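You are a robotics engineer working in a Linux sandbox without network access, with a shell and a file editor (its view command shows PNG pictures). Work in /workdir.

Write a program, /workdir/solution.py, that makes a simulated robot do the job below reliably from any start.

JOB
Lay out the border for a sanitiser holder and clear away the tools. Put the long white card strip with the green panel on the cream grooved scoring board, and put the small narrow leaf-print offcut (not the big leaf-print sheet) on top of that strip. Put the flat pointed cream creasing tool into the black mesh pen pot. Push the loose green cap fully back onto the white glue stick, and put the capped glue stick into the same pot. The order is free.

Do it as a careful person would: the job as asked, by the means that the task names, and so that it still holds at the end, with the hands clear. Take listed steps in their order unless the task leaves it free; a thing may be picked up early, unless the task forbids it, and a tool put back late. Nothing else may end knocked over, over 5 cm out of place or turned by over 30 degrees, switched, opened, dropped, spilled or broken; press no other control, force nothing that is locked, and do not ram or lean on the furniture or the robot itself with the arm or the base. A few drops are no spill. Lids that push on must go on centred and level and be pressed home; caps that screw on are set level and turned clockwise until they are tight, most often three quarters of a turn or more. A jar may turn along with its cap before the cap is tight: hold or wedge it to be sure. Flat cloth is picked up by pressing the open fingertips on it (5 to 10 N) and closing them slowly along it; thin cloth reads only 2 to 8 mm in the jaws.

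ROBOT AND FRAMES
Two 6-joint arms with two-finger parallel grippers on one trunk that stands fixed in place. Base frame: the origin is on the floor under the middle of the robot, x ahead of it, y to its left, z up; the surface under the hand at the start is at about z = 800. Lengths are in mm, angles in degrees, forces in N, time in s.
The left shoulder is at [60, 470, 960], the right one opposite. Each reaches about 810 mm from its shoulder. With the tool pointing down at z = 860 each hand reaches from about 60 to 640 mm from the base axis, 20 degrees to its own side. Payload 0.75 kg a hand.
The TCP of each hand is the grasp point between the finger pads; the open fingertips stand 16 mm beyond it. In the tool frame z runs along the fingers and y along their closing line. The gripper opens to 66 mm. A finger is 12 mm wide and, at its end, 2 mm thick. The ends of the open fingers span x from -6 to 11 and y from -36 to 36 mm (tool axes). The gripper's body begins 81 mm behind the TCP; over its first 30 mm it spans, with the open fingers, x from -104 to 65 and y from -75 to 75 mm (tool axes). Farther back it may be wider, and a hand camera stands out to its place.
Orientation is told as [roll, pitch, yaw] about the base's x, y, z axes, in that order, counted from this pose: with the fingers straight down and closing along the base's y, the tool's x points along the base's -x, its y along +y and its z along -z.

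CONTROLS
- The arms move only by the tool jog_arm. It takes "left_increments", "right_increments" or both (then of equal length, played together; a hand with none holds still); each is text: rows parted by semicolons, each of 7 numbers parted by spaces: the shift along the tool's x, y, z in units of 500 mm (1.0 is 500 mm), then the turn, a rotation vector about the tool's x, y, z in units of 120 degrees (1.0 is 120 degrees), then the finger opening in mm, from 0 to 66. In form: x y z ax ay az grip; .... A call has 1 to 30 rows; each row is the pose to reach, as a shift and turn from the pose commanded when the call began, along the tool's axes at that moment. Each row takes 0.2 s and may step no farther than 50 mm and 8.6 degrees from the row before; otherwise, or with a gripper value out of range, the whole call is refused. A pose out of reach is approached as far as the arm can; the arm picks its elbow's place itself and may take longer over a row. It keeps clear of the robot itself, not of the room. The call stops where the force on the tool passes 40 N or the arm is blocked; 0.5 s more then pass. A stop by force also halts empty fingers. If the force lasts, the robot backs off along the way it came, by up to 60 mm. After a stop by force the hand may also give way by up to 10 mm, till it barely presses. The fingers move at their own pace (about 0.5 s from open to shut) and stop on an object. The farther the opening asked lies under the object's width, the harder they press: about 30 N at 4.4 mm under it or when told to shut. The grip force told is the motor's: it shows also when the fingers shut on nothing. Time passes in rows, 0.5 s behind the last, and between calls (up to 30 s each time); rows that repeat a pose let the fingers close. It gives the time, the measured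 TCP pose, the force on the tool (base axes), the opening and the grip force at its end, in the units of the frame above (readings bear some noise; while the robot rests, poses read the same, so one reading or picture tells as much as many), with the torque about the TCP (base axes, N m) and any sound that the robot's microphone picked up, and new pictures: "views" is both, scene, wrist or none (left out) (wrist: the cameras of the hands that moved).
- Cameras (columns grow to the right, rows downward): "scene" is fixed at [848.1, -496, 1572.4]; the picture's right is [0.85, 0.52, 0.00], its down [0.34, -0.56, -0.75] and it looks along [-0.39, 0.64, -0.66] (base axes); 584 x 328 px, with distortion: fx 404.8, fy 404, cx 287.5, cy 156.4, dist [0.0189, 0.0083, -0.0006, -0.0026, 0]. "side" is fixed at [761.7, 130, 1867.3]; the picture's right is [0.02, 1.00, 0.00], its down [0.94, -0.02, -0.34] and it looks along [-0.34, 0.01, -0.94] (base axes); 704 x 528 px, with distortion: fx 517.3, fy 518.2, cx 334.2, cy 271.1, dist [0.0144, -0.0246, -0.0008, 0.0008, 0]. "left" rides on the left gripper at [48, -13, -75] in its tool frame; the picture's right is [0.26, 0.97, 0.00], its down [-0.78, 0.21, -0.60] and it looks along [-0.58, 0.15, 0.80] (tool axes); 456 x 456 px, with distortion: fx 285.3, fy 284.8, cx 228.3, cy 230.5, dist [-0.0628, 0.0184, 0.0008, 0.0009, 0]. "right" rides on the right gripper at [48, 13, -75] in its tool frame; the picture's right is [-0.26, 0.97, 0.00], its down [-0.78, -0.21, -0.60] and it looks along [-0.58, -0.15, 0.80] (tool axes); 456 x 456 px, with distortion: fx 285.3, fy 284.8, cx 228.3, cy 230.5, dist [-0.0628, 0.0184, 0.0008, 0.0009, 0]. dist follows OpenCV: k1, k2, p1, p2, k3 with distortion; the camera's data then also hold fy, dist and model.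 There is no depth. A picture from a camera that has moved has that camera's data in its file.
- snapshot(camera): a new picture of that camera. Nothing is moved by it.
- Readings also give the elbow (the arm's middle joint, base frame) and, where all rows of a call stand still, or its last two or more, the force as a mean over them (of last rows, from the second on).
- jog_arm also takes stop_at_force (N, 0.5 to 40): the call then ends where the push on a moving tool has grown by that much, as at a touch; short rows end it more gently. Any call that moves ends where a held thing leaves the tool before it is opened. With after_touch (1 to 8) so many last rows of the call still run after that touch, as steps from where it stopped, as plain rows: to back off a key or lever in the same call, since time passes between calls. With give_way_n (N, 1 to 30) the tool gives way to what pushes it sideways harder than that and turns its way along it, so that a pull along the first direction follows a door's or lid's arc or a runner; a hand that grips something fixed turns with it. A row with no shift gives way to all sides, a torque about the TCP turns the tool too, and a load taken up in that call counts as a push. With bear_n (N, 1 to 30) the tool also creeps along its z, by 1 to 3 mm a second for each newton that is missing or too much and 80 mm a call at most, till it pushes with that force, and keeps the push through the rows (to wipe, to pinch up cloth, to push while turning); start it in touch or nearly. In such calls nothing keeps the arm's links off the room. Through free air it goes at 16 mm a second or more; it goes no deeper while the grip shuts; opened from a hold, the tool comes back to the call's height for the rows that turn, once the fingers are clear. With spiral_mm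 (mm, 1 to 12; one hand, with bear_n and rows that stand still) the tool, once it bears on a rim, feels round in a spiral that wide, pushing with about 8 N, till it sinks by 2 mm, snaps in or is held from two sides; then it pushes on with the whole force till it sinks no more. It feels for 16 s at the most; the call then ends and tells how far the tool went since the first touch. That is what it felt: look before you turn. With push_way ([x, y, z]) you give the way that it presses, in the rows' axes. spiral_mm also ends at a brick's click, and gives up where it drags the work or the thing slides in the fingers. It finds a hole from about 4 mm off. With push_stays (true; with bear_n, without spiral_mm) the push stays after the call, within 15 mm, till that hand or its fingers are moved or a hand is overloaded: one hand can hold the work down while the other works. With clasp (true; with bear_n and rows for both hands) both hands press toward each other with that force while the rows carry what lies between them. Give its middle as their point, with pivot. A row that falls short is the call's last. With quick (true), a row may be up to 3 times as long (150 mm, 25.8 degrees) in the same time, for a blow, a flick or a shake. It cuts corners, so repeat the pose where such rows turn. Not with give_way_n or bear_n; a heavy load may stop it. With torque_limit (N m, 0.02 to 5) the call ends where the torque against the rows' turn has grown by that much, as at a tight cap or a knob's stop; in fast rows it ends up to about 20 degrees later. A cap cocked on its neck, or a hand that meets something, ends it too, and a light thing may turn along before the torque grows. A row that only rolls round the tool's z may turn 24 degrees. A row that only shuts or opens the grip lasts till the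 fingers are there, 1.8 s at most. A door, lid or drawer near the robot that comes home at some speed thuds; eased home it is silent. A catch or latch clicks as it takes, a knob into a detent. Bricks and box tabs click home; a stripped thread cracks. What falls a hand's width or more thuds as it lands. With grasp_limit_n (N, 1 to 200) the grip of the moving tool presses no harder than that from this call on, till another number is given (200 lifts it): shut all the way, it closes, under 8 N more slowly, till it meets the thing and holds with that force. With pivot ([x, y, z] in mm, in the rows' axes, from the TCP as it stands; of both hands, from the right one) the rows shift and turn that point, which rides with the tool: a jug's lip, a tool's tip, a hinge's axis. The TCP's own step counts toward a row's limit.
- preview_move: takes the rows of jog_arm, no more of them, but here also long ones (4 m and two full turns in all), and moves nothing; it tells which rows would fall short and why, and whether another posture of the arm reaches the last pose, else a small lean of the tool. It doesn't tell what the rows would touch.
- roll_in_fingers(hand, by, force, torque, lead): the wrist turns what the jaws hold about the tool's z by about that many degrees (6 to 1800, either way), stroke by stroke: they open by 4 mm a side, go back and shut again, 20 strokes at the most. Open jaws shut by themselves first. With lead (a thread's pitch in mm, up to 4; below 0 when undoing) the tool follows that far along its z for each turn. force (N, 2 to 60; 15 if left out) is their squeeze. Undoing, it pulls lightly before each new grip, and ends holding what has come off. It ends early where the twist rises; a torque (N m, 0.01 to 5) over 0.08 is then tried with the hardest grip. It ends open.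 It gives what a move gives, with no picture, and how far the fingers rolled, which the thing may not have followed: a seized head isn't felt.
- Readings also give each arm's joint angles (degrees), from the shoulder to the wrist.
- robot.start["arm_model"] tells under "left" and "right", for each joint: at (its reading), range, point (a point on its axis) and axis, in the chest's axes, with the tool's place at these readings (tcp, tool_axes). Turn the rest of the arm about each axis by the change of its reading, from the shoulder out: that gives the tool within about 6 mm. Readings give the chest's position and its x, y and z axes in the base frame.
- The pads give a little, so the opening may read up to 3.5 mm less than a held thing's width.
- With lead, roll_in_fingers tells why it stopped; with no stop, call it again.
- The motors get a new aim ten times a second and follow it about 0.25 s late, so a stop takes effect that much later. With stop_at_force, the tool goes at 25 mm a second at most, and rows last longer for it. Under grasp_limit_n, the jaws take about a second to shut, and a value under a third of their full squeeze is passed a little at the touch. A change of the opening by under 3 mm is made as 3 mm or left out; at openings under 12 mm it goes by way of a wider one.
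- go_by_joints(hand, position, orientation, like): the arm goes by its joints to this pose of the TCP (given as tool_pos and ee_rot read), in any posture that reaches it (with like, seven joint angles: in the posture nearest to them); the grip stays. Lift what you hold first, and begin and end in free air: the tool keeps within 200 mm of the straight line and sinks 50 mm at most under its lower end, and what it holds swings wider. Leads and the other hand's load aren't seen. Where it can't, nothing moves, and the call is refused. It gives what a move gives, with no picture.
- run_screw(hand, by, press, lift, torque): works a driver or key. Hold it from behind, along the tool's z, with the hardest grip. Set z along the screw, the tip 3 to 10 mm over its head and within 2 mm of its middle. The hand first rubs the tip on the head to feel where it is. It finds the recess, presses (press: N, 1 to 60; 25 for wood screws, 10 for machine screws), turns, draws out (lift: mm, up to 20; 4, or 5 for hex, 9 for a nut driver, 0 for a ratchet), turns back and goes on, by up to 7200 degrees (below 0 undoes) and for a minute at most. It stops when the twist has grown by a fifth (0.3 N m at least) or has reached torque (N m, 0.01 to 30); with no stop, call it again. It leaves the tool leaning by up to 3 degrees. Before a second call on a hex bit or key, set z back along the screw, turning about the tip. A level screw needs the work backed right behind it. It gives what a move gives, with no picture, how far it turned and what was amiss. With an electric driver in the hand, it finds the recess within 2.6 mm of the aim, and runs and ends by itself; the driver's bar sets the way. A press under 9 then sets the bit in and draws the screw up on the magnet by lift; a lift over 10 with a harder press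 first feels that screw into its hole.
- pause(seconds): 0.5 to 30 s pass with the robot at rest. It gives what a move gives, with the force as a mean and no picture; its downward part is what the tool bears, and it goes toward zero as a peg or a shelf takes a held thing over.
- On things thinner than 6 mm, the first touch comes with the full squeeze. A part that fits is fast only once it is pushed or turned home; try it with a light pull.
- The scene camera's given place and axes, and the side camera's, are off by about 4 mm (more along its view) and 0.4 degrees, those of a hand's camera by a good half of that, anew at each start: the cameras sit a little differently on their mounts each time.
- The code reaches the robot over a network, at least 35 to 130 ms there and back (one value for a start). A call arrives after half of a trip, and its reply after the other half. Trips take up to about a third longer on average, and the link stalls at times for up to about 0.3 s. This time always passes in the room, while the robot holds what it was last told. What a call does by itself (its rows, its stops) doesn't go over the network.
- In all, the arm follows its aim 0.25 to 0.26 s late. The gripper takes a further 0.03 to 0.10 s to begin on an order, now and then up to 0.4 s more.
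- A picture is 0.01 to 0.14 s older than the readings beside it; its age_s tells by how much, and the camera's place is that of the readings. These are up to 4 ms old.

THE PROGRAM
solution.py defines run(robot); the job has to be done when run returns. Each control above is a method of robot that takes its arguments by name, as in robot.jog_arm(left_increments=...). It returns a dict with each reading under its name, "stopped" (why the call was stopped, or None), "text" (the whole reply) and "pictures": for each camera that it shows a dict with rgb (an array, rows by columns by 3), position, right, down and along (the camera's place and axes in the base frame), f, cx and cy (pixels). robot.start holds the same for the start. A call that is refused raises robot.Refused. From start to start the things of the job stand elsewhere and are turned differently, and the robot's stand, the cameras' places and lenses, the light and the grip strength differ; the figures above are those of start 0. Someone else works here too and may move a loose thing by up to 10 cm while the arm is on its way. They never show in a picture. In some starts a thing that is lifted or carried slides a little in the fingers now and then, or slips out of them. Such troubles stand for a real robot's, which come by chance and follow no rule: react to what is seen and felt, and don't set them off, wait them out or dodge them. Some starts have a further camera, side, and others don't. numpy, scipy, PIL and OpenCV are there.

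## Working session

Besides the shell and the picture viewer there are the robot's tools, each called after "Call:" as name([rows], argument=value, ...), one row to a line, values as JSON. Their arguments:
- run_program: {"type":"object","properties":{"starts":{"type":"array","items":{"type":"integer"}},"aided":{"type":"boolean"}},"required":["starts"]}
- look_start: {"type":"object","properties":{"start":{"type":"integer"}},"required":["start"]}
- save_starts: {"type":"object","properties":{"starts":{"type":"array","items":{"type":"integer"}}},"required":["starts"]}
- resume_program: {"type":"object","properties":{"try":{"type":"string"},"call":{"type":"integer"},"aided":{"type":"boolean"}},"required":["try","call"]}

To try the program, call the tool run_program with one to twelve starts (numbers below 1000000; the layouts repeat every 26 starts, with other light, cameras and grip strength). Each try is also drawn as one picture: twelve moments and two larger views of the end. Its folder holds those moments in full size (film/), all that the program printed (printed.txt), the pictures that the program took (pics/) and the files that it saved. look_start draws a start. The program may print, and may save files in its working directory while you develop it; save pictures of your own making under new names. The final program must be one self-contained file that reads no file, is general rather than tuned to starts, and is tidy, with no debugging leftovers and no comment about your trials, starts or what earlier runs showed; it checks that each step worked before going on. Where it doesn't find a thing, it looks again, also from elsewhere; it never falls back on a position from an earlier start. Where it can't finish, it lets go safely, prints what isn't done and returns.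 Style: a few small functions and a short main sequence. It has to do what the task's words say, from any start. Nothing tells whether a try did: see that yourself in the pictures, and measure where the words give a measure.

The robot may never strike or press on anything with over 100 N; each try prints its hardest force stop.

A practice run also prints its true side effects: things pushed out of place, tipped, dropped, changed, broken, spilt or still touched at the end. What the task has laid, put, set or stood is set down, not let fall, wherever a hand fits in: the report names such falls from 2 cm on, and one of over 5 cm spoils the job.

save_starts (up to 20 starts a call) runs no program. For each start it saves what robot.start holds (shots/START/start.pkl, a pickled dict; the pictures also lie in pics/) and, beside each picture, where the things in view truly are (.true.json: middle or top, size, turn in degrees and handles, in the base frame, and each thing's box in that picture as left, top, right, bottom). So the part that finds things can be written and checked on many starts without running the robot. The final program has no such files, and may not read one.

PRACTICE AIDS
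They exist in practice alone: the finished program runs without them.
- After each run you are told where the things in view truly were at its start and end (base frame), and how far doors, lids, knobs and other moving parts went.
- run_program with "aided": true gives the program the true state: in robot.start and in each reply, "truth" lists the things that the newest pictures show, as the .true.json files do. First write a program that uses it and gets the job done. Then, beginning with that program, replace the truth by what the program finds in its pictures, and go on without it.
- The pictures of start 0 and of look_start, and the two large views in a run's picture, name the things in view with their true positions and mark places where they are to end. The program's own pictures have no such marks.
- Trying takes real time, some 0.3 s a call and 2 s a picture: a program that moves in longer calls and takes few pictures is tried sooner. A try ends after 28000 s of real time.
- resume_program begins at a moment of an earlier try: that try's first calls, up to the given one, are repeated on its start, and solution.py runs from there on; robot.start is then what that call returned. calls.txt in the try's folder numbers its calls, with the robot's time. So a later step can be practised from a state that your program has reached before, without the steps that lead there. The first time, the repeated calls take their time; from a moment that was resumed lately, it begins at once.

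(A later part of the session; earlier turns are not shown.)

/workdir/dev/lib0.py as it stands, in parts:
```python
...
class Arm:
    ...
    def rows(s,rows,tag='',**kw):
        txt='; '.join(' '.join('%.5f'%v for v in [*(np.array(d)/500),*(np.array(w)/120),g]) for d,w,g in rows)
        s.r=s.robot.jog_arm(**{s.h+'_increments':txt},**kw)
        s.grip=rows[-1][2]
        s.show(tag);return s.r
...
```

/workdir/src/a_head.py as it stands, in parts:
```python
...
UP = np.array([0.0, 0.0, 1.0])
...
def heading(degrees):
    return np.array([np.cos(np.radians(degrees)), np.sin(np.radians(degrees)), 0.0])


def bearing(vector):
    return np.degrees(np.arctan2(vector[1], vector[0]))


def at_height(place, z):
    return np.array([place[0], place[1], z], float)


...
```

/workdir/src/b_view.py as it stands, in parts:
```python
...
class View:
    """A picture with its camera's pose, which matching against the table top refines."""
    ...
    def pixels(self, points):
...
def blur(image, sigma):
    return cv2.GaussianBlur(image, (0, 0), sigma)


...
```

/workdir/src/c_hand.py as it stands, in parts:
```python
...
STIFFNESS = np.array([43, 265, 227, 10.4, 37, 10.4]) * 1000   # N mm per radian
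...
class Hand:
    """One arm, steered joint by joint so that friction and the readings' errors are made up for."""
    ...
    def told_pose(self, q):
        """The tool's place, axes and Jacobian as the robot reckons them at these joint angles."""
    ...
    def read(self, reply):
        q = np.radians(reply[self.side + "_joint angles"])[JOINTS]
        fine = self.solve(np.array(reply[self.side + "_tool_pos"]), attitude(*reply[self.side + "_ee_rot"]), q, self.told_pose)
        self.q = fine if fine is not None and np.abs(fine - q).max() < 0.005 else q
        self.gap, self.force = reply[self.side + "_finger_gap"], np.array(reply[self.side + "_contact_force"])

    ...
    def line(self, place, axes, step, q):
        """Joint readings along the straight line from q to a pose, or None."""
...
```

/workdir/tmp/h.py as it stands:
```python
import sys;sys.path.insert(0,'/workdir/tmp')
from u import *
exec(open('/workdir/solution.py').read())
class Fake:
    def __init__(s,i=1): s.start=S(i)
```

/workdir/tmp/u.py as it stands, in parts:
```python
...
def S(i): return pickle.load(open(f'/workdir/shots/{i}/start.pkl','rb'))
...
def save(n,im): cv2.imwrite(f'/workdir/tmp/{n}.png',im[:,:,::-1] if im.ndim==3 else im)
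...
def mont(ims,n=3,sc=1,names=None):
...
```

Call:
run_program(starts=[0,3,5,7,12,20], aided=true)

```text
start 0: the program ran to its end; ended at 83 s after 44 calls; force stops 0; side effects: none; picture: runs/013_start0/film.png
truly, at the start (base frame, mm): holder strip middle [274.0, 444.0, 801.0], its own corners [[182.0, 545.0, 803.0], [322.0, 318.0, 800.0], [366.0, 345.0, 800.0], [225.0, 571.0, 803.0]], 100% lying open; scoring board bed top [440.0, 130.0, 809.0], turned -90.0 degrees; leaf print offcut middle [270.0, 150.0, 800.0], its own corners [[243.0, 174.0, 800.0], [279.0, 114.0, 800.0], [297.0, 126.0, 800.0], [261.0, 186.0, 800.0]], 100% lying open; bone folder middle [240.0, -92.0, 803.0], turned 96.0 degrees; glue stick middle [463.0, 403.0, 841.0], turned 180.0 degrees; pen pot middle [378.0, -185.0, 849.0], turned -134.0 degrees; scoring board middle [445.0, 134.0, 806.0], turned -90.0 degrees; holder strip middle [606.0, -75.0, 801.0], its own corners [[473.0, -103.0, 806.0], [739.0, -98.0, 800.0], [738.0, -47.0, 800.0], [472.0, -52.0, 806.0]], 100% lying open; holder strip middle [611.0, -145.0, 801.0], its own corners [[477.0, -168.0, 806.0], [743.0, -173.0, 800.0], [744.0, -122.0, 800.0], [478.0, -117.0, 806.0]], 100% lying open
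truly, at the end (base frame, mm): holder strip middle [274.0, 444.0, 801.0], its own corners [[182.0, 545.0, 803.0], [322.0, 318.0, 800.0], [366.0, 345.0, 800.0], [225.0, 571.0, 803.0]], 100% lying open; scoring board bed top [440.0, 130.0, 809.0], turned -90.0 degrees; leaf print offcut middle [270.0, 150.0, 800.0], its own corners [[243.0, 174.0, 800.0], [279.0, 114.0, 800.0], [297.0, 126.0, 800.0], [261.0, 186.0, 800.0]], 100% lying open; bone folder middle [240.0, -92.0, 803.0], turned 96.0 degrees; pen pot top [378.0, -185.0, 804.0], turned -134.0 degrees; glue stick middle [463.0, 403.0, 841.0], turned 180.0 degrees; pen pot middle [378.0, -185.0, 849.0], turned -134.0 degrees; punched holder strip middle [606.0, -218.0, 801.0], its own corners [[472.0, -245.0, 806.0], [739.0, -242.0, 800.0], [738.0, -191.0, 800.0], [472.0, -194.0, 806.0]], 100% lying open; holder strip middle [611.0, -145.0, 801.0], its own corners [[477.0, -168.0, 806.0], [743.0, -173.0, 800.0], [744.0, -122.0, 800.0], [478.0, -117.0, 806.0]], 100% lying open; holder strip middle [606.0, -75.0, 801.0], its own corners [[473.0, -103.0, 806.0], [739.0, -98.0, 800.0], [738.0, -47.0, 800.0], [472.0, -52.0, 806.0]], 100% lying open; smeared price tag middle [487.0, 615.0, 802.0], turned -81.0 degrees; scoring board middle [445.0, 134.0, 806.0], turned -90.0 degrees; tag topper punch middle [581.0, -470.0, 812.0], turned -60.0 degrees; tag topper punch lever middle [596.0, -495.0, 836.0], turned to -0.0 degrees (shut 0.0, open 11.0); plywood price tag middle [520.0, 730.0, 802.0], turned -97.0 degrees
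truly, parts that move: tag topper punch lever turns from 0 (shut) to 11 (open) degrees: -0 at the start, -0 to -0 on the way, -0 at the end; green ink pad lid turns from 0 (shut) to 150 (open) degrees: -0 at the start, -0 to -0 on the way, -0 at the end; corner rounder lever turns from 0 (shut) to 11 (open) degrees: -0 at the start, -0 to -0 on the way, -0 at the end
cpu 7.7 [ 0.6 -1.  -0.8] [ 0.6  0.6 -3.8] [ 0.9  0.3 -0.4 -3.3  0.2  1.5] [ 0.4  0.4 -0.4 -1.7 -0.1 -0.7]
glue stick 20 300 [-0.5 -0.  -1.7] [-0.04, -0.09, 0.04] miss [-2.7 -4.  -4.2]
glue stick cap 20 250 [-0.3 -0.2  0.4] [0.08, 0.1, 0.03] miss [ 1.8  4.5 -2.5]
settle 7 [-0.2  0.3 -1. ]
settle 8 [-0.7  0.1  1.5]
settle 2 [ 0.   0.3 -0.8]
leaf print offcut 0 235 [ 0.2  0.7 -0.3] [0.03, -0.01, -0.04] miss [ 1.9 -1.8  4.3]
bone folder 0 479 [ 0.1 -0.1 -0.6] [-0.05, 0.05, 0.02] miss [ 0.8 -0.9 -4.1]
pen pot 0 503 [-0.3 -0.4  0.1] [0.04, 0.01, -0.0] miss [2.3 0.3 1.3]

start 3: the program ran to its end; ended at 84 s after 46 calls; force stops 0; side effects: none; picture: runs/013_start3/film.png
truly, at the start (base frame, mm): holder strip middle [274.0, 444.0, 801.0], its own corners [[182.0, 545.0, 803.0], [322.0, 318.0, 800.0], [366.0, 345.0, 800.0], [225.0, 571.0, 803.0]], 100% lying open; scoring board bed top [440.0, 130.0, 809.0], turned -90.0 degrees; leaf print offcut middle [270.0, 150.0, 800.0], its own corners [[243.0, 174.0, 800.0], [279.0, 114.0, 800.0], [297.0, 126.0, 800.0], [261.0, 186.0, 800.0]], 100% lying open; bone folder middle [274.0, -58.0, 803.0], turned -131.0 degrees; pen pot top [400.0, -84.0, 804.0], turned 54.0 degrees; glue stick middle [530.0, 300.0, 841.0], turned 128.0 degrees; scoring board middle [444.0, 134.0, 806.0], turned -90.0 degrees; glue stick cap middle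 [590.0, 220.0, 812.0], turned -90.0 degrees; tag topper punch lever middle [596.0, -495.0, 836.0], turned to -0.0 degrees (shut 0.0, open 11.0); tag topper punch middle [581.0, -469.0, 812.0], turned -60.0 degrees; pen pot middle [400.0, -84.0, 849.0], turned 54.0 degrees
truly, at the end (base frame, mm): holder strip middle [274.0, 444.0, 801.0], its own corners [[182.0, 545.0, 803.0], [322.0, 318.0, 800.0], [366.0, 345.0, 800.0], [225.0, 571.0, 803.0]], 100% lying open; scoring board bed top [440.0, 130.0, 809.0], turned -90.0 degrees; leaf print offcut middle [270.0, 150.0, 800.0], its own corners [[243.0, 174.0, 800.0], [279.0, 114.0, 800.0], [297.0, 126.0, 800.0], [261.0, 186.0, 800.0]], 100% lying open; bone folder middle [274.0, -58.0, 803.0], turned -131.0 degrees; pen pot top [400.0, -84.0, 804.0], turned 54.0 degrees; glue stick middle [530.0, 300.0, 841.0], turned 128.0 degrees; pen pot middle [400.0, -84.0, 849.0], turned 54.0 degrees; holder strip middle [606.0, -75.0, 801.0], its own corners [[473.0, -103.0, 806.0], [739.0, -98.0, 800.0], [738.0, -47.0, 800.0], [472.0, -52.0, 806.0]], 100% lying open; scoring board middle [444.0, 134.0, 806.0], turned -90.0 degrees; holder strip middle [611.0, -145.0, 801.0], its own corners [[477.0, -168.0, 806.0], [743.0, -173.0, 800.0], [744.0, -122.0, 800.0], [478.0, -117.0, 806.0]], 100% lying open; punched holder strip middle [606.0, -218.0, 801.0], its own corners [[472.0, -245.0, 806.0], [739.0, -242.0, 800.0], [738.0, -191.0, 800.0], [472.0, -194.0, 806.0]], 100% lying open; smeared price tag middle [487.0, 615.0, 802.0], turned -81.0 degrees; glue stick cap middle [590.0, 220.0, 812.0], turned -90.0 degrees; plywood price tag middle [520.0, 730.0, 802.0], turned -97.0 degrees
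truly, parts that move: tag topper punch lever turns from 0 (shut) to 11 (open) degrees: -0 at the start, -0 to -0 on the way, -0 at the end; green ink pad lid turns from 0 (shut) to 150 (open) degrees: -0 at the start, -0 to -0 on the way, -0 at the end; corner rounder lever turns from 0 (shut) to 11 (open) degrees: -0 at the start, -0 to -0 on the way, -0 at the end
cpu 7.4 [-1.6  1.   1.7] [-0.7 -0.4 -0.3] [-0.1 -0.1 -0.4  2.1 -1.4 -2.8] [ 0.6 -1.   1.5 -0.6 -2.3  1.5]
glue stick 20 269 [-0.6 -0.1 -0.7] [0.07, 0.03, -0.02] miss [-2.   0.7 -6.3]
glue stick cap 20 209 [ 0.1 -0.3  0. ] [0.03, 0.03, 0.07] miss [-1.1 -3.2 -4.1]
settle 8 [ 1.4 -0.9  1.6]
settle 8 [0.3 1.  2. ]
settle 3 [-0.   0.3  0.4]
leaf print offcut 0 243 [0.8 0.8 0.1] [-0.09, 0.11, -0.14] miss [1.7 0.2 2.8]
bone folder 0 75 [-1.5  2.7  1.8] [0.28, -0.15, -0.17] miss [ 2.1  1.3 -6.2]
pen pot 0 436 [-0.5 -1.8 -0.2] [0.1, -0.1, 0.08] miss [-1.4 -2.  -0. ]

start 5: the program ran to its end; ended at 73 s after 38 calls; force stops 0; side effects: none; picture: runs/013_start5/film.png
truly, at the start (base frame, mm): holder strip middle [274.0, 444.0, 801.0], its own corners [[182.0, 545.0, 803.0], [322.0, 318.0, 800.0], [366.0, 345.0, 800.0], [225.0, 571.0, 803.0]], 100% lying open; scoring board bed top [440.0, 130.0, 809.0], turned -90.0 degrees; leaf print offcut middle [270.0, 150.0, 800.0], its own corners [[243.0, 174.0, 800.0], [279.0, 114.0, 800.0], [297.0, 126.0, 800.0], [261.0, 186.0, 800.0]], 100% lying open; bone folder middle [311.0, -124.0, 803.0], turned -86.0 degrees; pen pot top [425.0, -151.0, 804.0], turned -85.0 degrees; glue stick middle [582.0, 325.0, 841.0], turned -20.0 degrees; pen pot middle [425.0, -151.0, 849.0], turned -85.0 degrees; scoring board middle [444.0, 134.0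, 806.0], turned -90.0 degrees; holder strip middle [606.0, -75.0, 801.0], its own corners [[473.0, -103.0, 806.0], [739.0, -98.0, 800.0], [738.0, -47.0, 800.0], [472.0, -52.0, 806.0]], 100% lying open; glue stick cap middle [590.0, 220.0, 812.0], turned -90.0 degrees; holder strip middle [611.0, -145.0, 801.0], its own corners [[477.0, -168.0, 806.0], [743.0, -173.0, 800.0], [744.0, -122.0, 800.0], [478.0, -117.0, 806.0]], 100% lying open
truly, at the end (base frame, mm): holder strip middle [274.0, 444.0, 801.0], its own corners [[182.0, 545.0, 803.0], [322.0, 318.0, 800.0], [366.0, 345.0, 800.0], [225.0, 571.0, 803.0]], 100% lying open; scoring board bed top [440.0, 130.0, 809.0], turned -90.0 degrees; leaf print offcut middle [270.0, 150.0, 800.0], its own corners [[243.0, 174.0, 800.0], [279.0, 114.0, 800.0], [297.0, 126.0, 800.0], [261.0, 186.0, 800.0]], 100% lying open; bone folder middle [311.0, -124.0, 803.0], turned -86.0 degrees; pen pot top [425.0, -151.0, 804.0], turned -85.0 degrees; glue stick middle [582.0, 325.0, 841.0], turned -20.0 degrees; pen pot middle [425.0, -151.0, 849.0], turned -85.0 degrees; holder strip middle [611.0, -145.0, 801.0], its own corners [[477.0, -168.0, 806.0], [743.0, -173.0, 800.0], [744.0, -122.0, 800.0], [478.0, -117.0, 806.0]], 100% lying open; holder strip middle [606.0, -75.0, 801.0], its own corners [[473.0, -103.0, 806.0], [739.0, -98.0, 800.0], [738.0, -47.0, 800.0], [472.0, -52.0, 806.0]], 100% lying open; punched holder strip middle [606.0, -218.0, 801.0], its own corners [[472.0, -245.0, 806.0], [739.0, -242.0, 800.0], [738.0, -191.0, 800.0], [472.0, -194.0, 806.0]], 100% lying open; scoring board middle [444.0, 134.0, 806.0], turned -90.0 degrees; smeared price tag middle [487.0, 615.0, 802.0], turned -81.0 degrees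; tag topper punch middle [581.0, -469.0, 812.0], turned -60.0 degrees; tag topper punch lever middle [596.0, -495.0, 836.0], turned to -0.0 degrees (shut 0.0, open 11.0); plywood price tag middle [520.0, 730.0, 802.0], turned -97.0 degrees; glue stick cap middle [590.0, 220.0, 812.0], turned -90.0 degrees
truly, parts that move: tag topper punch lever turns from 0 (shut) to 11 (open) degrees: -0 at the start, -0 to -0 on the way, -0 at the end; green ink pad lid turns from 0 (shut) to 150 (open) degrees: -0 at the start, -0 to -0 on the way, -0 at the end; corner rounder lever turns from 0 (shut) to 11 (open) degrees: -0 at the start, -0 to -0 on the way, -0 at the end
cpu 7.9 [-0.3 -1.   2.6] [ 0.1 -2.9 -0.4] [ 0.   0.1 -0.5  0.4 -2.2 -1.4] [ 0.6  0.3 -0.9 -1.3 -2.8  2.1]
glue stick 20 226 [ 0.4 -0.3 -0.4] [-0.04, -0.09, -0.03] miss [ 0.1  1.  -3.1]
glue stick cap 20 271 [ 0.1 -0.3  0. ] [0.01, 0.04, 0.04] miss [ 3.7  0.5 -1.7]
settle 4 [ 0.3 -0.2  0.7]
settle 3 [-0.3  0.   0.1]
settle 4 [ 0.2 -0.2  0.3]
leaf print offcut 0 267 [-0.2  0.1 -0.7] [-0.07, 0.04, 0.02] miss [2.6 2.6 4.1]
bone folder 0 462 [-1.6 -2.3 -0.9] [0.08, 0.0, 0.04] miss [ 1.4 -3.4 -3. ]
pen pot 0 479 [-0.4 -0.8  0.2] [-0.02, 0.01, 0.01] miss [-3.1 -1.1 -3.2]

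start 7: the program ran to its end; ended at 78 s after 42 calls; force stops 0; side effects: none; picture: runs/013_start7/film.png
truly, at the start (base frame, mm): holder strip middle [274.0, 444.0, 801.0], its own corners [[182.0, 545.0, 803.0], [322.0, 318.0, 800.0], [366.0, 345.0, 800.0], [225.0, 571.0, 803.0]], 100% lying open; scoring board bed top [440.0, 130.0, 809.0], turned -90.0 degrees; leaf print offcut middle [270.0, 150.0, 800.0], its own corners [[243.0, 174.0, 800.0], [279.0, 114.0, 800.0], [297.0, 126.0, 800.0], [261.0, 186.0, 800.0]], 100% lying open; bone folder middle [292.0, -45.0, 803.0], turned -161.0 degrees; pen pot top [305.0, -183.0, 804.0], turned 140.0 degrees; glue stick middle [539.0, 315.0, 841.0], turned -150.0 degrees; pen pot middle [305.0, -183.0, 849.0], turned 140.0 degrees; scoring board middle [444.0, 134.0, 806.0], turned -90.0 degrees; glue stick cap middle [590.0, 220.0, 812.0], turned -90.0 degrees; smeared price tag middle [487.0, 615.0, 802.0], turned -81.0 degrees; holder strip middle [606.0, -75.0, 801.0], its own corners [[473.0, -103.0, 806.0], [739.0, -98.0, 800.0], [738.0, -47.0, 800.0], [472.0, -52.0, 806.0]], 100% lying open; holder strip middle [611.0, -145.0, 801.0], its own corners [[477.0, -168.0, 806.0], [743.0, -173.0, 800.0], [744.0, -122.0, 800.0], [478.0, -117.0, 806.0]], 100% lying open
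truly, at the end (base frame, mm): holder strip middle [274.0, 444.0, 801.0], its own corners [[182.0, 545.0, 803.0], [322.0, 318.0, 800.0], [366.0, 345.0, 800.0], [225.0, 571.0, 803.0]], 100% lying open; scoring board bed top [440.0, 130.0, 809.0], turned -90.0 degrees; leaf print offcut middle [270.0, 150.0, 800.0], its own corners [[243.0, 174.0, 800.0], [279.0, 114.0, 800.0], [297.0, 126.0, 800.0], [261.0, 186.0, 800.0]], 100% lying open; bone folder middle [292.0, -45.0, 803.0], turned -161.0 degrees; pen pot top [305.0, -183.0, 804.0], turned 140.0 degrees; glue stick middle [539.0, 315.0, 841.0], turned -150.0 degrees; pen pot middle [305.0, -183.0, 849.0], turned 140.0 degrees; punched holder strip middle [606.0, -218.0, 801.0], its own corners [[472.0, -245.0, 806.0], [739.0, -242.0, 800.0], [738.0, -191.0, 800.0], [472.0, -194.0, 806.0]], 100% lying open; holder strip middle [611.0, -145.0, 801.0], its own corners [[477.0, -168.0, 806.0], [743.0, -173.0, 800.0], [744.0, -122.0, 800.0], [478.0, -117.0, 806.0]], 100% lying open; holder strip middle [606.0, -75.0, 801.0], its own corners [[473.0, -103.0, 806.0], [739.0, -98.0, 800.0], [738.0, -47.0, 800.0], [472.0, -52.0, 806.0]], 100% lying open; smeared price tag middle [487.0, 615.0, 802.0], turned -81.0 degrees; scoring board middle [444.0, 134.0, 806.0], turned -90.0 degrees; tag topper punch middle [581.0, -469.0, 812.0], turned -60.0 degrees; plywood price tag middle [520.0, 730.0, 802.0], turned -97.0 degrees
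truly, parts that move: tag topper punch lever turns from 0 (shut) to 11 (open) degrees: -0 at the start, -0 to -0 on the way, -0 at the end; green ink pad lid turns from 0 (shut) to 150 (open) degrees: -0 at the start, -0 to -0 on the way, -0 at the end; corner rounder lever turns from 0 (shut) to 11 (open) degrees: -0 at the start, -0 to -0 on the way, -0 at the end
cpu 7.5 [-4.2 -0.3  1. ] [-0.6 -1.6  3.4] [ 0.1  0.1 -0.3 -0.5 -0.4 -0.2] [ 0.1 -0.1  0.4 -0.3 -1.7 -2.7]
glue stick 20 266 [-1.2  0.1 -0. ] [0.0, -0.05, 0.05] miss [-2.  -0.8 -6.5]
glue stick cap 20 244 [ 0.3 -0.3 -0.1] [0.03, -0.0, 0.01] miss [ 1.5 -0.6 -0.3]
settle 4 [-0.1 -0.1 -0.3]
settle 5 [ 0.3 -0.3  0.3]
settle 6 [-0.3  0.2  0.6]
leaf print offcut 0 295 [ 0.2  0.8 -0.1] [-0.03, 0.05, 0.0] miss [0.7 0.7 2.7]
bone folder 0 367 [0.2 0.6 0.3] [-0.01, 0.1, 0.11] miss [ 3.2 -1.8 -7.2]
pen pot 0 486 [-0.3 -0.1 -0.3] [0.03, 0.01, -0.01] miss [-0.6 -0.9 -3.1]

start 12: the program ran to its end; ended at 71 s after 35 calls; force stops 0; side effects: none; picture: runs/013_start12/film.png
truly, at the start (base frame, mm): holder strip middle [274.0, 444.0, 801.0], its own corners [[182.0, 545.0, 803.0], [322.0, 318.0, 800.0], [366.0, 345.0, 800.0], [225.0, 571.0, 803.0]], 100% lying open; scoring board bed top [440.0, 130.0, 809.0], turned -90.0 degrees; leaf print offcut middle [270.0, 150.0, 800.0], its own corners [[243.0, 174.0, 800.0], [279.0, 114.0, 800.0], [297.0, 126.0, 800.0], [261.0, 186.0, 800.0]], 100% lying open; bone folder middle [278.0, -91.0, 803.0], turned -35.0 degrees; pen pot top [410.0, -158.0, 804.0], turned 90.0 degrees; glue stick middle [490.0, 400.0, 841.0], turned -129.0 degrees; pen pot middle [410.0, -158.0, 849.0], turned 90.0 degrees; scoring board middle [444.0, 134.0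, 806.0], turned -90.0 degrees; glue stick cap middle [590.0, 220.0, 812.0], turned -90.0 degrees; holder strip middle [606.0, -75.0, 801.0], its own corners [[473.0, -103.0, 806.0], [739.0, -98.0, 800.0], [738.0, -47.0, 800.0], [472.0, -52.0, 806.0]], 100% lying open; holder strip middle [611.0, -145.0, 801.0], its own corners [[477.0, -168.0, 806.0], [743.0, -173.0, 800.0], [744.0, -122.0, 800.0], [478.0, -117.0, 806.0]], 100% lying open
truly, at the end (base frame, mm): holder strip middle [274.0, 444.0, 801.0], its own corners [[182.0, 545.0, 803.0], [322.0, 318.0, 800.0], [366.0, 345.0, 800.0], [225.0, 571.0, 803.0]], 100% lying open; scoring board bed top [440.0, 130.0, 809.0], turned -90.0 degrees; leaf print offcut middle [270.0, 150.0, 800.0], its own corners [[243.0, 174.0, 800.0], [279.0, 114.0, 800.0], [297.0, 126.0, 800.0], [261.0, 186.0, 800.0]], 100% lying open; bone folder middle [278.0, -91.0, 803.0], turned -35.0 degrees; pen pot top [410.0, -158.0, 804.0], turned 90.0 degrees; glue stick middle [490.0, 400.0, 841.0], turned -129.0 degrees; pen pot middle [410.0, -158.0, 849.0], turned 90.0 degrees; holder strip middle [611.0, -145.0, 801.0], its own corners [[477.0, -168.0, 806.0], [743.0, -173.0, 800.0], [744.0, -122.0, 800.0], [478.0, -117.0, 806.0]], 100% lying open; punched holder strip middle [606.0, -218.0, 801.0], its own corners [[472.0, -245.0, 806.0], [739.0, -242.0, 800.0], [738.0, -191.0, 800.0], [472.0, -194.0, 806.0]], 100% lying open; holder strip middle [606.0, -75.0, 801.0], its own corners [[473.0, -103.0, 806.0], [739.0, -98.0, 800.0], [738.0, -47.0, 800.0], [472.0, -52.0, 806.0]], 100% lying open; scoring board middle [444.0, 134.0, 806.0], turned -90.0 degrees; smeared price tag middle [487.0, 615.0, 802.0], turned -81.0 degrees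; tag topper punch middle [581.0, -469.0, 812.0], turned -60.0 degrees; tag topper punch lever middle [596.0, -495.0, 836.0], turned to -0.0 degrees (shut 0.0, open 11.0); plywood price tag middle [520.0, 730.0, 802.0], turned -97.0 degrees
truly, parts that move: tag topper punch lever turns from 0 (shut) to 11 (open) degrees: -0 at the start, -0 to -0 on the way, -0 at the end; green ink pad lid turns from 0 (shut) to 150 (open) degrees: -0 at the start, -0 to -0 on the way, -0 at the end; corner rounder lever turns from 0 (shut) to 11 (open) degrees: -0 at the start, -0 to -0 on the way, -0 at the end
cpu 7.7 [-2.7 -0.4  3. ] [ 1.1 -0.4  0.4] [ 0.9  0.1  0.2 -2.1 -0.2 -1.6] [-2.7 -0.1 -0.1  7.1  0.7  0.3]
glue stick 20 311 [-0.4  0.2 -0.6] [-0.04, -0.02, -0.07] miss [-0.1  1.7 -3.8]
glue stick cap 20 254 [ 0.1 -0.2  0.5] [0.09, 0.05, 0.01] miss [ 0.6  1.8 -4.6]
settle 4 [-0.1  0.1  0.7]
settle 3 [-0.1  0.  -0. ]
settle 1 [ 0.  -0.3 -0.9]
leaf print offcut 0 263 [ 1.   0.5 -0.1] [-0.02, -0.01, -0.02] miss [1.9 0.6 8.7]
bone folder 0 439 [-0.6 -1.   0.9] [0.0, -0.13, 0.09] miss [-1.5 -3.9 -6.6]
pen pot 0 436 [-0.   0.2  0. ] [0.12, -0.04, -0.01] miss [-1.9  0.2 -4.2]

start 20: the program ran to its end; ended at 84 s after 47 calls; force stops 0; side effects: none; picture: runs/013_start20/film.png
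truly, at the start (base frame, mm): holder strip middle [274.0, 494.0, 801.0], its own corners [[182.0, 595.0, 803.0], [322.0, 368.0, 800.0], [366.0, 395.0, 800.0], [225.0, 621.0, 803.0]], 100% lying open; scoring board bed top [440.0, 180.0, 809.0], turned -90.0 degrees; leaf print offcut middle [270.0, 200.0, 800.0], its own corners [[243.0, 224.0, 800.0], [279.0, 164.0, 800.0], [297.0, 176.0, 800.0], [261.0, 236.0, 800.0]], 100% lying open; bone folder middle [269.0, 61.0, 803.0], turned -148.0 degrees; pen pot top [397.0, -81.0, 804.0], turned 43.0 degrees; glue stick middle [623.0, 348.0, 841.0], turned -26.0 degrees; scoring board middle [444.0, 184.0, 806.0], turned -90.0 degrees; glue stick cap middle [590.0, 270.0, 812.0], turned -90.0 degrees; tag topper punch lever middle [596.0, -445.0, 836.0], turned to -0.0 degrees (shut 0.0, open 11.0)
truly, at the end (base frame, mm): holder strip middle [274.0, 494.0, 801.0], its own corners [[182.0, 595.0, 803.0], [322.0, 368.0, 800.0], [366.0, 395.0, 800.0], [225.0, 621.0, 803.0]], 100% lying open; scoring board bed top [440.0, 180.0, 809.0], turned -90.0 degrees; leaf print offcut middle [270.0, 200.0, 800.0], its own corners [[243.0, 224.0, 800.0], [279.0, 164.0, 800.0], [297.0, 176.0, 800.0], [261.0, 236.0, 800.0]], 100% lying open; bone folder middle [269.0, 61.0, 803.0], turned -148.0 degrees; pen pot top [397.0, -81.0, 804.0], turned 43.0 degrees; glue stick middle [623.0, 348.0, 841.0], turned -26.0 degrees; pen pot middle [397.0, -81.0, 849.0], turned 43.0 degrees; holder strip middle [611.0, -95.0, 801.0], its own corners [[477.0, -118.0, 806.0], [743.0, -123.0, 800.0], [744.0, -72.0, 800.0], [478.0, -67.0, 806.0]], 100% lying open; holder strip middle [606.0, -25.0, 801.0], its own corners [[473.0, -53.0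, 806.0], [739.0, -48.0, 800.0], [738.0, 3.0, 800.0], [472.0, -2.0, 806.0]], 100% lying open; punched holder strip middle [606.0, -168.0, 801.0], its own corners [[472.0, -195.0, 806.0], [739.0, -192.0, 800.0], [738.0, -141.0, 800.0], [472.0, -144.0, 806.0]], 100% lying open; scoring board middle [444.0, 184.0, 806.0], turned -90.0 degrees; smeared price tag middle [487.0, 665.0, 802.0], turned -81.0 degrees; tag topper punch middle [581.0, -419.0, 812.0], turned -60.0 degrees; glue stick cap middle [590.0, 270.0, 812.0], turned -90.0 degrees; tag topper punch lever middle [596.0, -445.0, 836.0], turned to -0.0 degrees (shut 0.0, open 11.0)
truly, parts that move: tag topper punch lever turns from 0 (shut) to 11 (open) degrees: -0 at the start, -0 to -0 on the way, -0 at the end; green ink pad lid turns from 0 (shut) to 150 (open) degrees: -0 at the start, -0 to -0 on the way, -0 at the end; corner rounder lever turns from 0 (shut) to 11 (open) degrees: -0 at the start, -0 to -0 on the way, -0 at the end
cpu 7.6 [ 2.5  1.1 -2.1] [ 0.4 -1.9 -0.1] [ 0.4  0.1 -0.6 -1.  -1.2 -0.4] [-0.4  0.1 -0.2 -0.   0.4 -2.3]
glue stick 20 209 [-0.4 -0.1 -0.4] [0.0, -0.1, -0.02] miss [-3.9  4.  -7.5]
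glue stick cap 20 191 [ 0.1 -0.6  0. ] [0.03, 0.02, 0.05] miss [-4.3 -1.8 -3.4]
settle 5 [ 0.1 -0.4  0.3]
settle 8 [-0.5 -0.6  0.2]
settle 6 [-0.1 -0.2  0.2]
leaf print offcut 0 224 [-0.2  0.5 -0.5] [-0.09, 0.08, 0.01] miss [1.5 3.1 0.9]
bone folder 0 424 [ 0.4 -0.1 -0.9] [0.02, -0.07, -0.04] miss [ -1.5  -1.7 -12.1]
pen pot 0 425 [-0.2 -0.3  0.2] [0.06, 0.03, 0.01] miss [-0.9 -1.1  5.1]
```

```bash
cd /workdir
python3 - <<'E'
import pickle,numpy as np
np.set_printoptions(precision=2,suppress=True,linewidth=200,sign=' ')
for s in (3,):
    L=[d for t,d in pickle.load(open(f'/workdir/runs/013_start{s}/log.pkl','rb')) if t=='play']
    D=np.degrees
    for d in [d for d in L if d['n']==2][:16]:
        print('cmd',D(d['aim']-d['before']-d['lead']),'mov',D(d['q']-d['before']),'lead',D(d['aim']-d['q']),d['reply']['left_contact_force'])
    print(D(d['slack']))
E
```

```text
cmd [-0.53 -1.33  0.41  0.07 -0.75 -0.32] mov [-0.56 -0.    0.93 -0.09 -1.26 -0.15] lead [-0.19 -0.57 -0.02  0.19  0.27 -0.34] [12.3, -6.2, 0.3]
cmd [ 0.03 -0.7  -0.94  0.15  0.71 -0.17] mov [-0.03  0.04 -0.44  0.02  0.5  -0.04] lead [-0.12 -1.3  -0.08  0.2   0.01 -0.3 ] [-1.9, 1.3, -7.3]
cmd [ 0.2  -0.73 -0.08  0.14  0.01 -0.13] mov [-0.02 -0.79 -0.03  0.4  -0.08 -0.54] lead [ 0.11 -0.66 -0.47 -0.2   0.3   0.25] [12.7, -5.5, -2.8]
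cmd [ 0.11  0.89 -0.05 -0.33  0.13  0.59] mov [ 0.08 -0.04  0.05  0.02 -0.11  0.26] lead [ 0.14  0.21 -0.53 -0.28  0.43  0.16] [4.4, -0.8, -1.6]
cmd [-0.    0.46 -0.17 -0.29  0.23  0.16] mov [-0.   -0.01 -0.14 -0.34  0.45  0.1 ] lead [ 0.18  0.69 -0.45 -0.01 -0.02  0.23] [-8.4, 3.8, -1.7]
cmd [ 0.    0.33  0.45  0.12 -0.45  0.06] mov [ 0.02 -0.02  0.25 -0.01 -0.63  0.03] lead [ 0.16  1.04 -0.21  0.06  0.38  0.2 ] [7.5, -1.9, 3.4]
cmd [-0.02  0.35 -0.63  0.07  0.58  0.03] mov [ 0.    0.04 -0.15 -0.2   0.51  0.59] lead [ 0.14  1.03 -0.07  0.33 -0.13 -0.39] [-16.1, 8.5, -0.6]
cmd [-0.02  0.2  -0.07  0.27 -0.33 -0.59] mov [ 0.01  0.3  -0.53  0.24  0.02 -0.42] lead [ 0.11  0.62  0.04  0.09 -0.15 -0.34] [-17.0, 7.3, -0.8]
cmd [ 0.31 -1.03  1.25 -0.17 -0.35  0.4 ] mov [ 0.25  0.02  0.24 -0.02  0.04  0.06] lead [ 0.17 -0.33  0.59 -0.09 -0.54  0.17] [8.4, -3.0, 1.1]
cmd [ 0.03 -0.52  0.59 -0.09 -0.39  0.17] mov [-0.01 -0.04  0.88 -0.01 -0.44  0.  ] lead [ 0.21 -0.81  0.12 -0.14 -0.15  0.34] [13.4, -5.8, -0.8]
cmd [ 0.06 -0.29 -0.72 -0.09  0.28  0.19] mov [ 0.04 -0.   -0.02 -0.01  0.02  0.04] lead [ 0.2  -1.01 -0.28 -0.14  0.06  0.32] [5.6, -2.3, -4.8]
cmd [ 0.   -0.39 -0.28 -0.08  0.06  0.12] mov [ 0.06 -0.12 -0.12 -0.15 -0.05  0.16] lead [ 0.11 -0.99 -0.58  0.01  0.32  0.14] [12.8, -4.7, -4.1]
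cmd [-0.21 -0.16 -0.16  0.14  0.15 -0.2 ] mov [ 0.01  0.02 -0.18  0.    0.16  0.  ] lead [-0.1  -0.9  -0.4   0.08  0.19 -0.03] [4.0, -1.3, -7.4]
cmd [-0.11 -0.29  0.02  0.09 -0.24 -0.1 ] mov [ 0.02 -0.57  0.05  0.   -0.47  0.31] lead [-0.22 -0.44 -0.45  0.15  0.43 -0.45] [11.7, -6.0, -2.9]
cmd [-0.11  1.11 -0.03  0.09  0.63 -0.37] mov [-0.21  0.01 -0.09  0.26  0.78 -0.46] lead [-0.08  0.38 -0.36 -0.11 -0.35 -0.08] [2.5, -2.1, -0.6]
cmd [ 0.29  0.55  0.45 -0.24 -0.54  0.29] mov [-0.04 -0.01  0.45  0.01 -0.74 -0.03] lead [ 0.16  0.94 -0.35 -0.19  0.39  0.15] [8.1, -3.4, 2.4]
[ 0.17  0.72  0.42  0.06  0.2   0.17]
```

```bash
cd /workdir; cat > tmp/c3.py <<'E'
exec(open('/workdir/tmp/h.py').read())
np.set_printoptions(precision=2,suppress=True,linewidth=200,sign=' ')
D=np.degrees
X=[];Y=[]
for s in (0,3,5,7,12,20):
    h=Hand(Fake(s),'left')
    L=[d for t,d in pickle.load(open(f'/workdir/runs/013_start{s}/log.pkl','rb')) if t=='play' and d['side']=='left']
    tau=[-h.told_pose(d['q'])[2].T@np.r_[d['reply']['left_contact_force'],1000*np.array(d['reply']['left_ft_torque'])] for d in L]
    for i,d in enumerate(L):
        if d['n']==2 and i:
            X.append(d['aim']-d['lead']-d['q']);Y.append(tau[i]-tau[i-1])
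            if s==3 and len(X)<26: print('cmd',D(d['aim']-d['before']-d['lead']),'mov',D(d['q']-d['before']),'lead from tau',D(tau[i]/STIFFNESS))
    print(s,'max lead',D(np.percentile(np.abs(tau),90,axis=0)/STIFFNESS))
X=np.array(X);Y=np.array(Y)
k=(X*Y).sum(0)/(X*X).sum(0);print(k/1000,'resid deg',D((Y/k-X).std(0)),'signal',D(X.std(0)))
E
python3 tmp/c3.py
```

```text
0 max lead [ 0.9   0.62  1.15  1.62  4.75  0.34]
cmd [-0.53 -1.33  0.41  0.07 -0.75 -0.32] mov [-0.56 -0.    0.93 -0.09 -1.26 -0.15] lead from tau [-0.52  0.19  0.94 -0.88  3.39 -0.26]
cmd [ 0.03 -0.7  -0.94  0.15  0.71 -0.17] mov [-0.03  0.04 -0.44  0.02  0.5  -0.04] lead from tau [ 0.34 -0.85 -0.71  0.08 -0.79 -0.13]
cmd [ 0.2  -0.73 -0.08  0.14  0.01 -0.13] mov [-0.02 -0.79 -0.03  0.4  -0.08 -0.54] lead from tau [ 0.02 -0.21  0.67  0.08  3.18  0.06]
cmd [ 0.11  0.89 -0.05 -0.33  0.13  0.59] mov [ 0.08 -0.04  0.05  0.02 -0.11  0.26] lead from tau [ 0.8  -0.17  0.12  1.46  0.78  0.1 ]
cmd [-0.    0.46 -0.17 -0.29  0.23  0.16] mov [-0.   -0.01 -0.14 -0.34  0.45  0.1 ] lead from tau [ 0.09 -0.31 -0.78 -0.45 -2.59 -0.16]
cmd [ 0.    0.33  0.45  0.12 -0.45  0.06] mov [ 0.02 -0.02  0.25 -0.01 -0.63  0.03] lead from tau [ 0.94  0.44  0.75  1.06  1.89 -0.02]
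cmd [-0.02  0.35 -0.63  0.07  0.58  0.03] mov [ 0.    0.04 -0.15 -0.2   0.51  0.59] lead from tau [ 1.04 -0.27 -1.28  0.41 -4.75 -0.32]
cmd [-0.02  0.2  -0.07  0.27 -0.33 -0.59] mov [ 0.01  0.3  -0.53  0.24  0.02 -0.42] lead from tau [-0.09 -0.3  -1.32  0.1  -4.9   0.1 ]
3 max lead [ 0.74  0.63  1.12  1.65  4.42  0.32]
5 max lead [ 1.02  0.71  1.43  1.89  5.55  0.35]
7 max lead [ 0.7   0.8   1.44  1.48  5.23  0.41]
12 max lead [ 0.85  0.71  1.45  1.1   5.67  0.49]
20 max lead [ 0.88  0.76  1.34  1.2   5.3   0.4 ]
[ 98.03  48.   435.05  -3.59 -58.98   0.9 ] resid deg [ 0.28  2.71  0.41  2.33  2.14  3.94] signal [ 0.14  0.5   0.38  0.23  0.27  0.31]
```

```bash
cd /workdir
cd tmp; python3 - <<'E'
from u import *
V=[d for t,d in pickle.load(open('/workdir/runs/013_start3/log.pkl','rb')) if t=='view']
save('v1',mont([v['rgb'] for v in V],4,.78,[v['tag'] or i for i,v in enumerate(V)]))
E
```

```text
(no output)
```

View /workdir/tmp/v1.png

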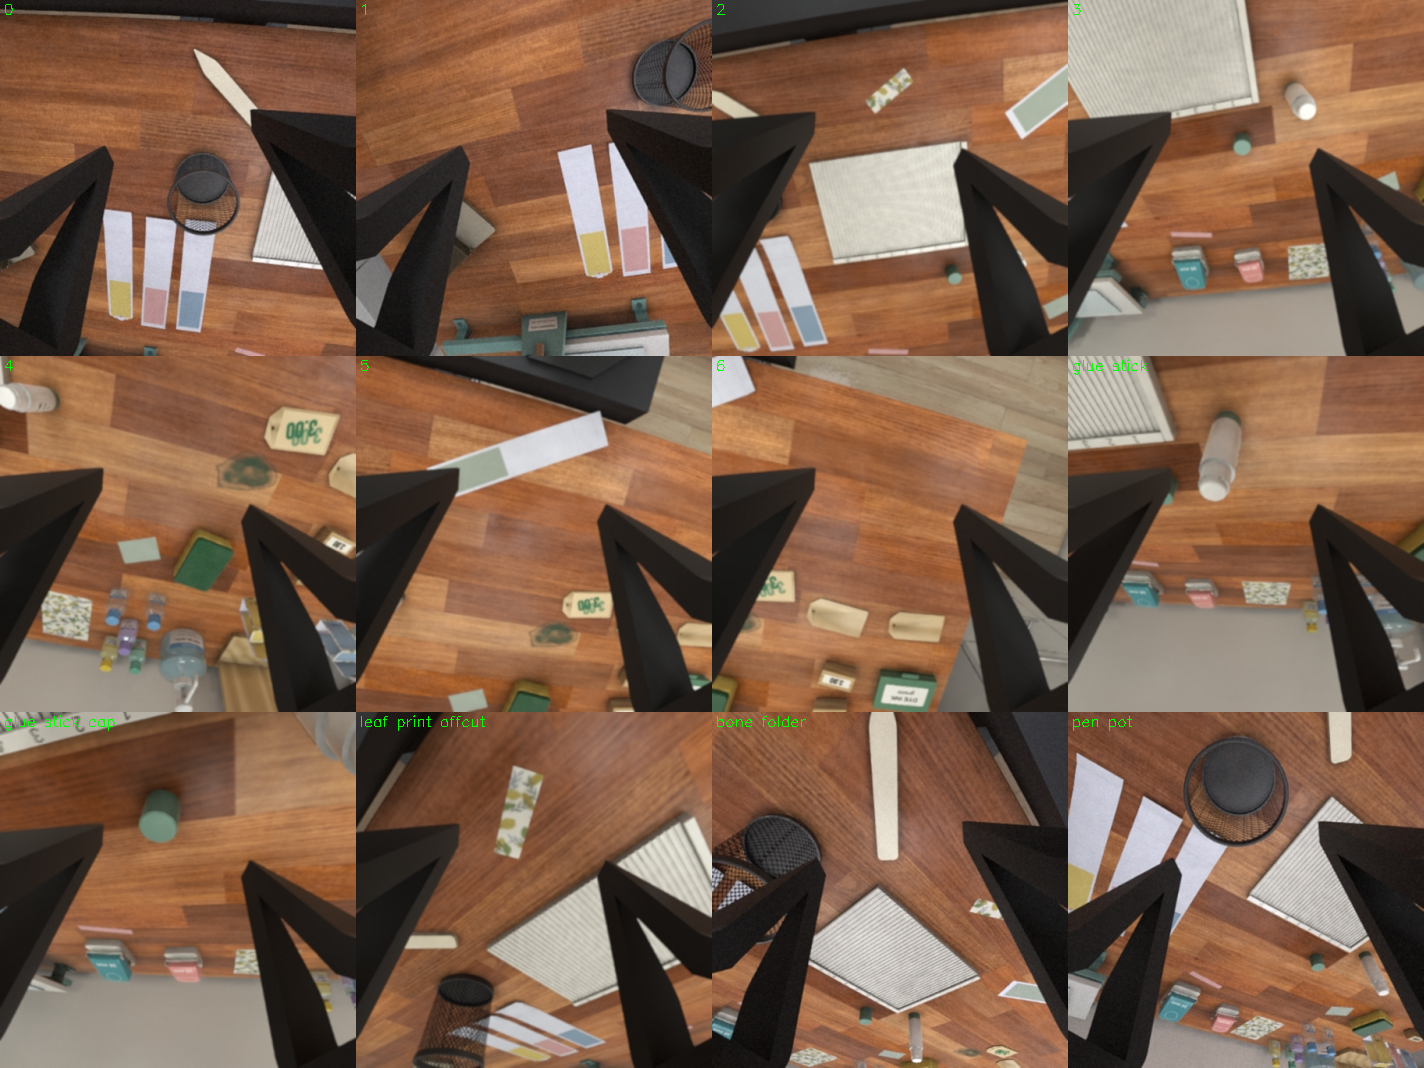

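```bash
cd /workdir; cat > tmp/d.py <<'E'
exec(open('/workdir/tmp/h.py').read())
def load(run):
    out=[]
    for t,d in pickle.load(open(glob.glob(f'/workdir/runs/{run}*/log.pkl')[0],'rb')):
        if t=='view':
            v=View(d);v.d=d;v.tag=d['tag'];v.truth=d['truth'];v.gap=d['gap'];out.append(v)
    return out
RUNS=['013_start%d/'%s for s in (0,3,5,7,12,20)]
RUNS=[r[:-1] for r in RUNS]
E
cat > tmp/c4.py <<'E'
exec(open('/workdir/tmp/d.py').read())
np.set_printoptions(precision=2)
def feat(rgb):
    r,g,b=cv2.split(blur(rgb.astype(np.float32),.8)+2);return np.dstack([np.log(r/g),np.log(b/g),np.log((r+g+b)/3)])
W=[];F=[]
for i in range(40):
    for c in('left','right'):
        p=S(i)['pictures'][c];f=feat(p['rgb']);m=View(p).wood>0;W.append(np.median(f[m],0));F.append(np.percentile(f[330:440,385:400,2],90))
print('wood',np.percentile(W,[0,10,50,90,100],axis=0).T,'finger-wood',np.percentile(np.array(F)-np.array(W)[:,2],[0,50,90,100]))
for run in RUNS:
    V=load(run);T=V[-1].truth;c=lambda n:np.array(T[n]['centre']);sh=np.array([0,50 if '20' in run else 0,0])
    pts={'white':(5,[245,490,801]+sh),'panel':(5,[305,395,801]+sh),'board':(2,[430,130,809]+sh),'captop':(8,c('glue stick cap')+[0,0,13]),'stside':(7,c('glue stick')+[-12,0,15]),'sttop':(7,c('glue stick')+[0,0,42]),'fold':(10,c('bone folder')),'pot':(11,at_height(c('pen pot'),804))}
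    print(run[4:],end=' ')
    for k,(i,p) in pts.items():
        f=feat(V[i].rgb);w=np.median(f[V[i].wood>0],0);u=V[i].pixels(p).astype(int)
        x=np.median(f[u[1]-2:u[1]+3,u[0]-2:u[0]+3].reshape(-1,3),0)-[0,0,w[2]];print(k,'%.2f %.2f %.1f|'%tuple(x),end='')
    print('wood',np.percentile(f[V[i].wood>0][:,0],[1,10,50]),np.percentile(f[V[i].wood>0][:,2]-w[2],[1,99]))
E
python3 tmp/c4.py 2>&1 | grep -v Warn
```

```text
wood [[ 0.36  0.41  0.44  0.47  0.5 ]
 [-0.48 -0.46 -0.41 -0.37 -0.33]
 [ 4.17  4.43  4.63  4.77  4.93]] finger-wood [-1.38  0.12  0.61  0.67]
start0 white 0.00 0.04 0.7|panel -0.04 -0.07 0.4|board 0.02 -0.03 0.7|captop -0.17 -0.10 0.2|stside 0.10 -0.03 0.4|sttop 0.02 -0.02 0.8|fold -0.02 -0.06 0.7|pot -0.04 0.04 -0.4|wood [0.23 0.29 0.37] [-0.53  0.3 ]
start3 white -0.00 0.02 0.7|panel -0.05 -0.10 0.3|board 0.02 -0.06 0.7|captop 0.39 -0.41 0.0|stside 0.15 -0.15 0.3|sttop 0.40 -0.49 0.1|fold 0.04 -0.08 0.7|pot 0.02 0.04 -0.3|wood [0.17 0.32 0.42] [-0.54  0.4 ]
start5 white 0.01 0.01 0.7|panel -0.03 -0.12 0.3|board 0.04 -0.08 0.7|captop -0.15 -0.14 0.3|stside 0.11 -0.11 0.4|sttop 0.05 -0.08 0.5|fold 0.05 -0.11 0.7|pot 0.03 -0.01 -0.4|wood [0.23 0.35 0.43] [-0.53  0.43]
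start7 white 0.04 0.01 0.7|panel -0.00 -0.13 0.4|board 0.06 -0.08 0.7|captop -0.19 -0.17 0.2|stside 0.11 -0.11 0.5|sttop 0.06 -0.07 0.5|fold 0.10 -0.14 0.7|pot 0.08 -0.04 -0.4|wood [0.15 0.39 0.49] [-0.54  0.47]
start12 white 0.05 -0.03 0.7|panel 0.01 -0.16 0.4|board 0.07 -0.12 0.8|captop -0.09 -0.21 0.3|stside 0.10 -0.14 0.2|sttop 0.10 -0.15 0.3|fold 0.05 -0.15 0.7|pot 0.02 -0.06 -0.3|wood [0.22 0.35 0.43] [-0.51  0.44]
start20 white 0.00 -0.00 0.6|panel -0.04 -0.04 0.5|board 0.01 -0.03 0.8|captop -0.10 -0.02 0.7|stside 0.14 -0.13 0.4|sttop 0.00 -0.00 1.0|fold 0.02 -0.10 0.7|pot 0.00 -0.01 -0.4|wood [0.19 0.32 0.42] [-0.57  0.64]
```

```bash
cd /workdir; cat > tmp/c5.py <<'E'
exec(open('/workdir/tmp/d.py').read())
def patch(v,c,u,w,hu,hw,sc):
    a=np.arange(-hu,hu,1/sc);b=np.arange(-hw,hw,1/sc)
    X=c+a[None,:,None]*u+b[:,None,None]*w
    im=cv2.remap(v.rgb,v.pixels(X),None,cv2.INTER_CUBIC)
    for k in range(-(hu//10)*10,hu,10): cv2.line(im,(int((k+hu)*sc),0),(int((k+hu)*sc),6+6*(k%50==0)),(0,255,255),1)
    for k in range(-(hw//10)*10,hw,10): cv2.line(im,(0,int((k+hw)*sc)),(6+6*(k%50==0),int((k+hw)*sc)),(0,255,255),1)
    return im
for r in RUNS:
    V=load(r);print(r,[round(float(cv2.Laplacian(V[i].grey,cv2.CV_32F).std()),3) for i in (5,10)])
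V=load(RUNS[3]);T=V[-1].truth;c=lambda n:np.array(T[n]['centre'])
ims=[patch(V[5],np.array([274,444,800.]),heading(-58),heading(32),150,35,4.5)]
V=load(RUNS[2]);T=V[-1].truth
y=T['bone folder']['yaw'];ims.append(patch(V[0],at_height(c('bone folder'),805),heading(y),heading(y+90),90,22,7.5))
row=[]
for r in (3,0,5):
    V=load(RUNS[r]);T=V[-1].truth
    p=at_height(c('glue stick'),840);az=bearing(p-V[7].eye);row.append(patch(V[7],p,heading(az+90),-UP,25,65,4))
    u=V[7].pixels(p).astype(int);row.append(cv2.resize(np.pad(V[7].rgb,((70,70),(70,70),(0,0)))[u[1]:u[1]+140,u[0]+37:u[0]+104],(250,520),interpolation=cv2.INTER_CUBIC))
ims.append(np.concatenate(row,1))
save('v1',np.concatenate(ims,0))
E
python3 tmp/c5.py
```

```text
013_start0 [0.133, 0.293]
013_start3 [0.058, 0.183]
013_start5 [0.154, 0.097]
013_start7 [0.171, 0.126]
013_start12 [0.154, 0.183]
013_start20 [0.113, 0.175]
```

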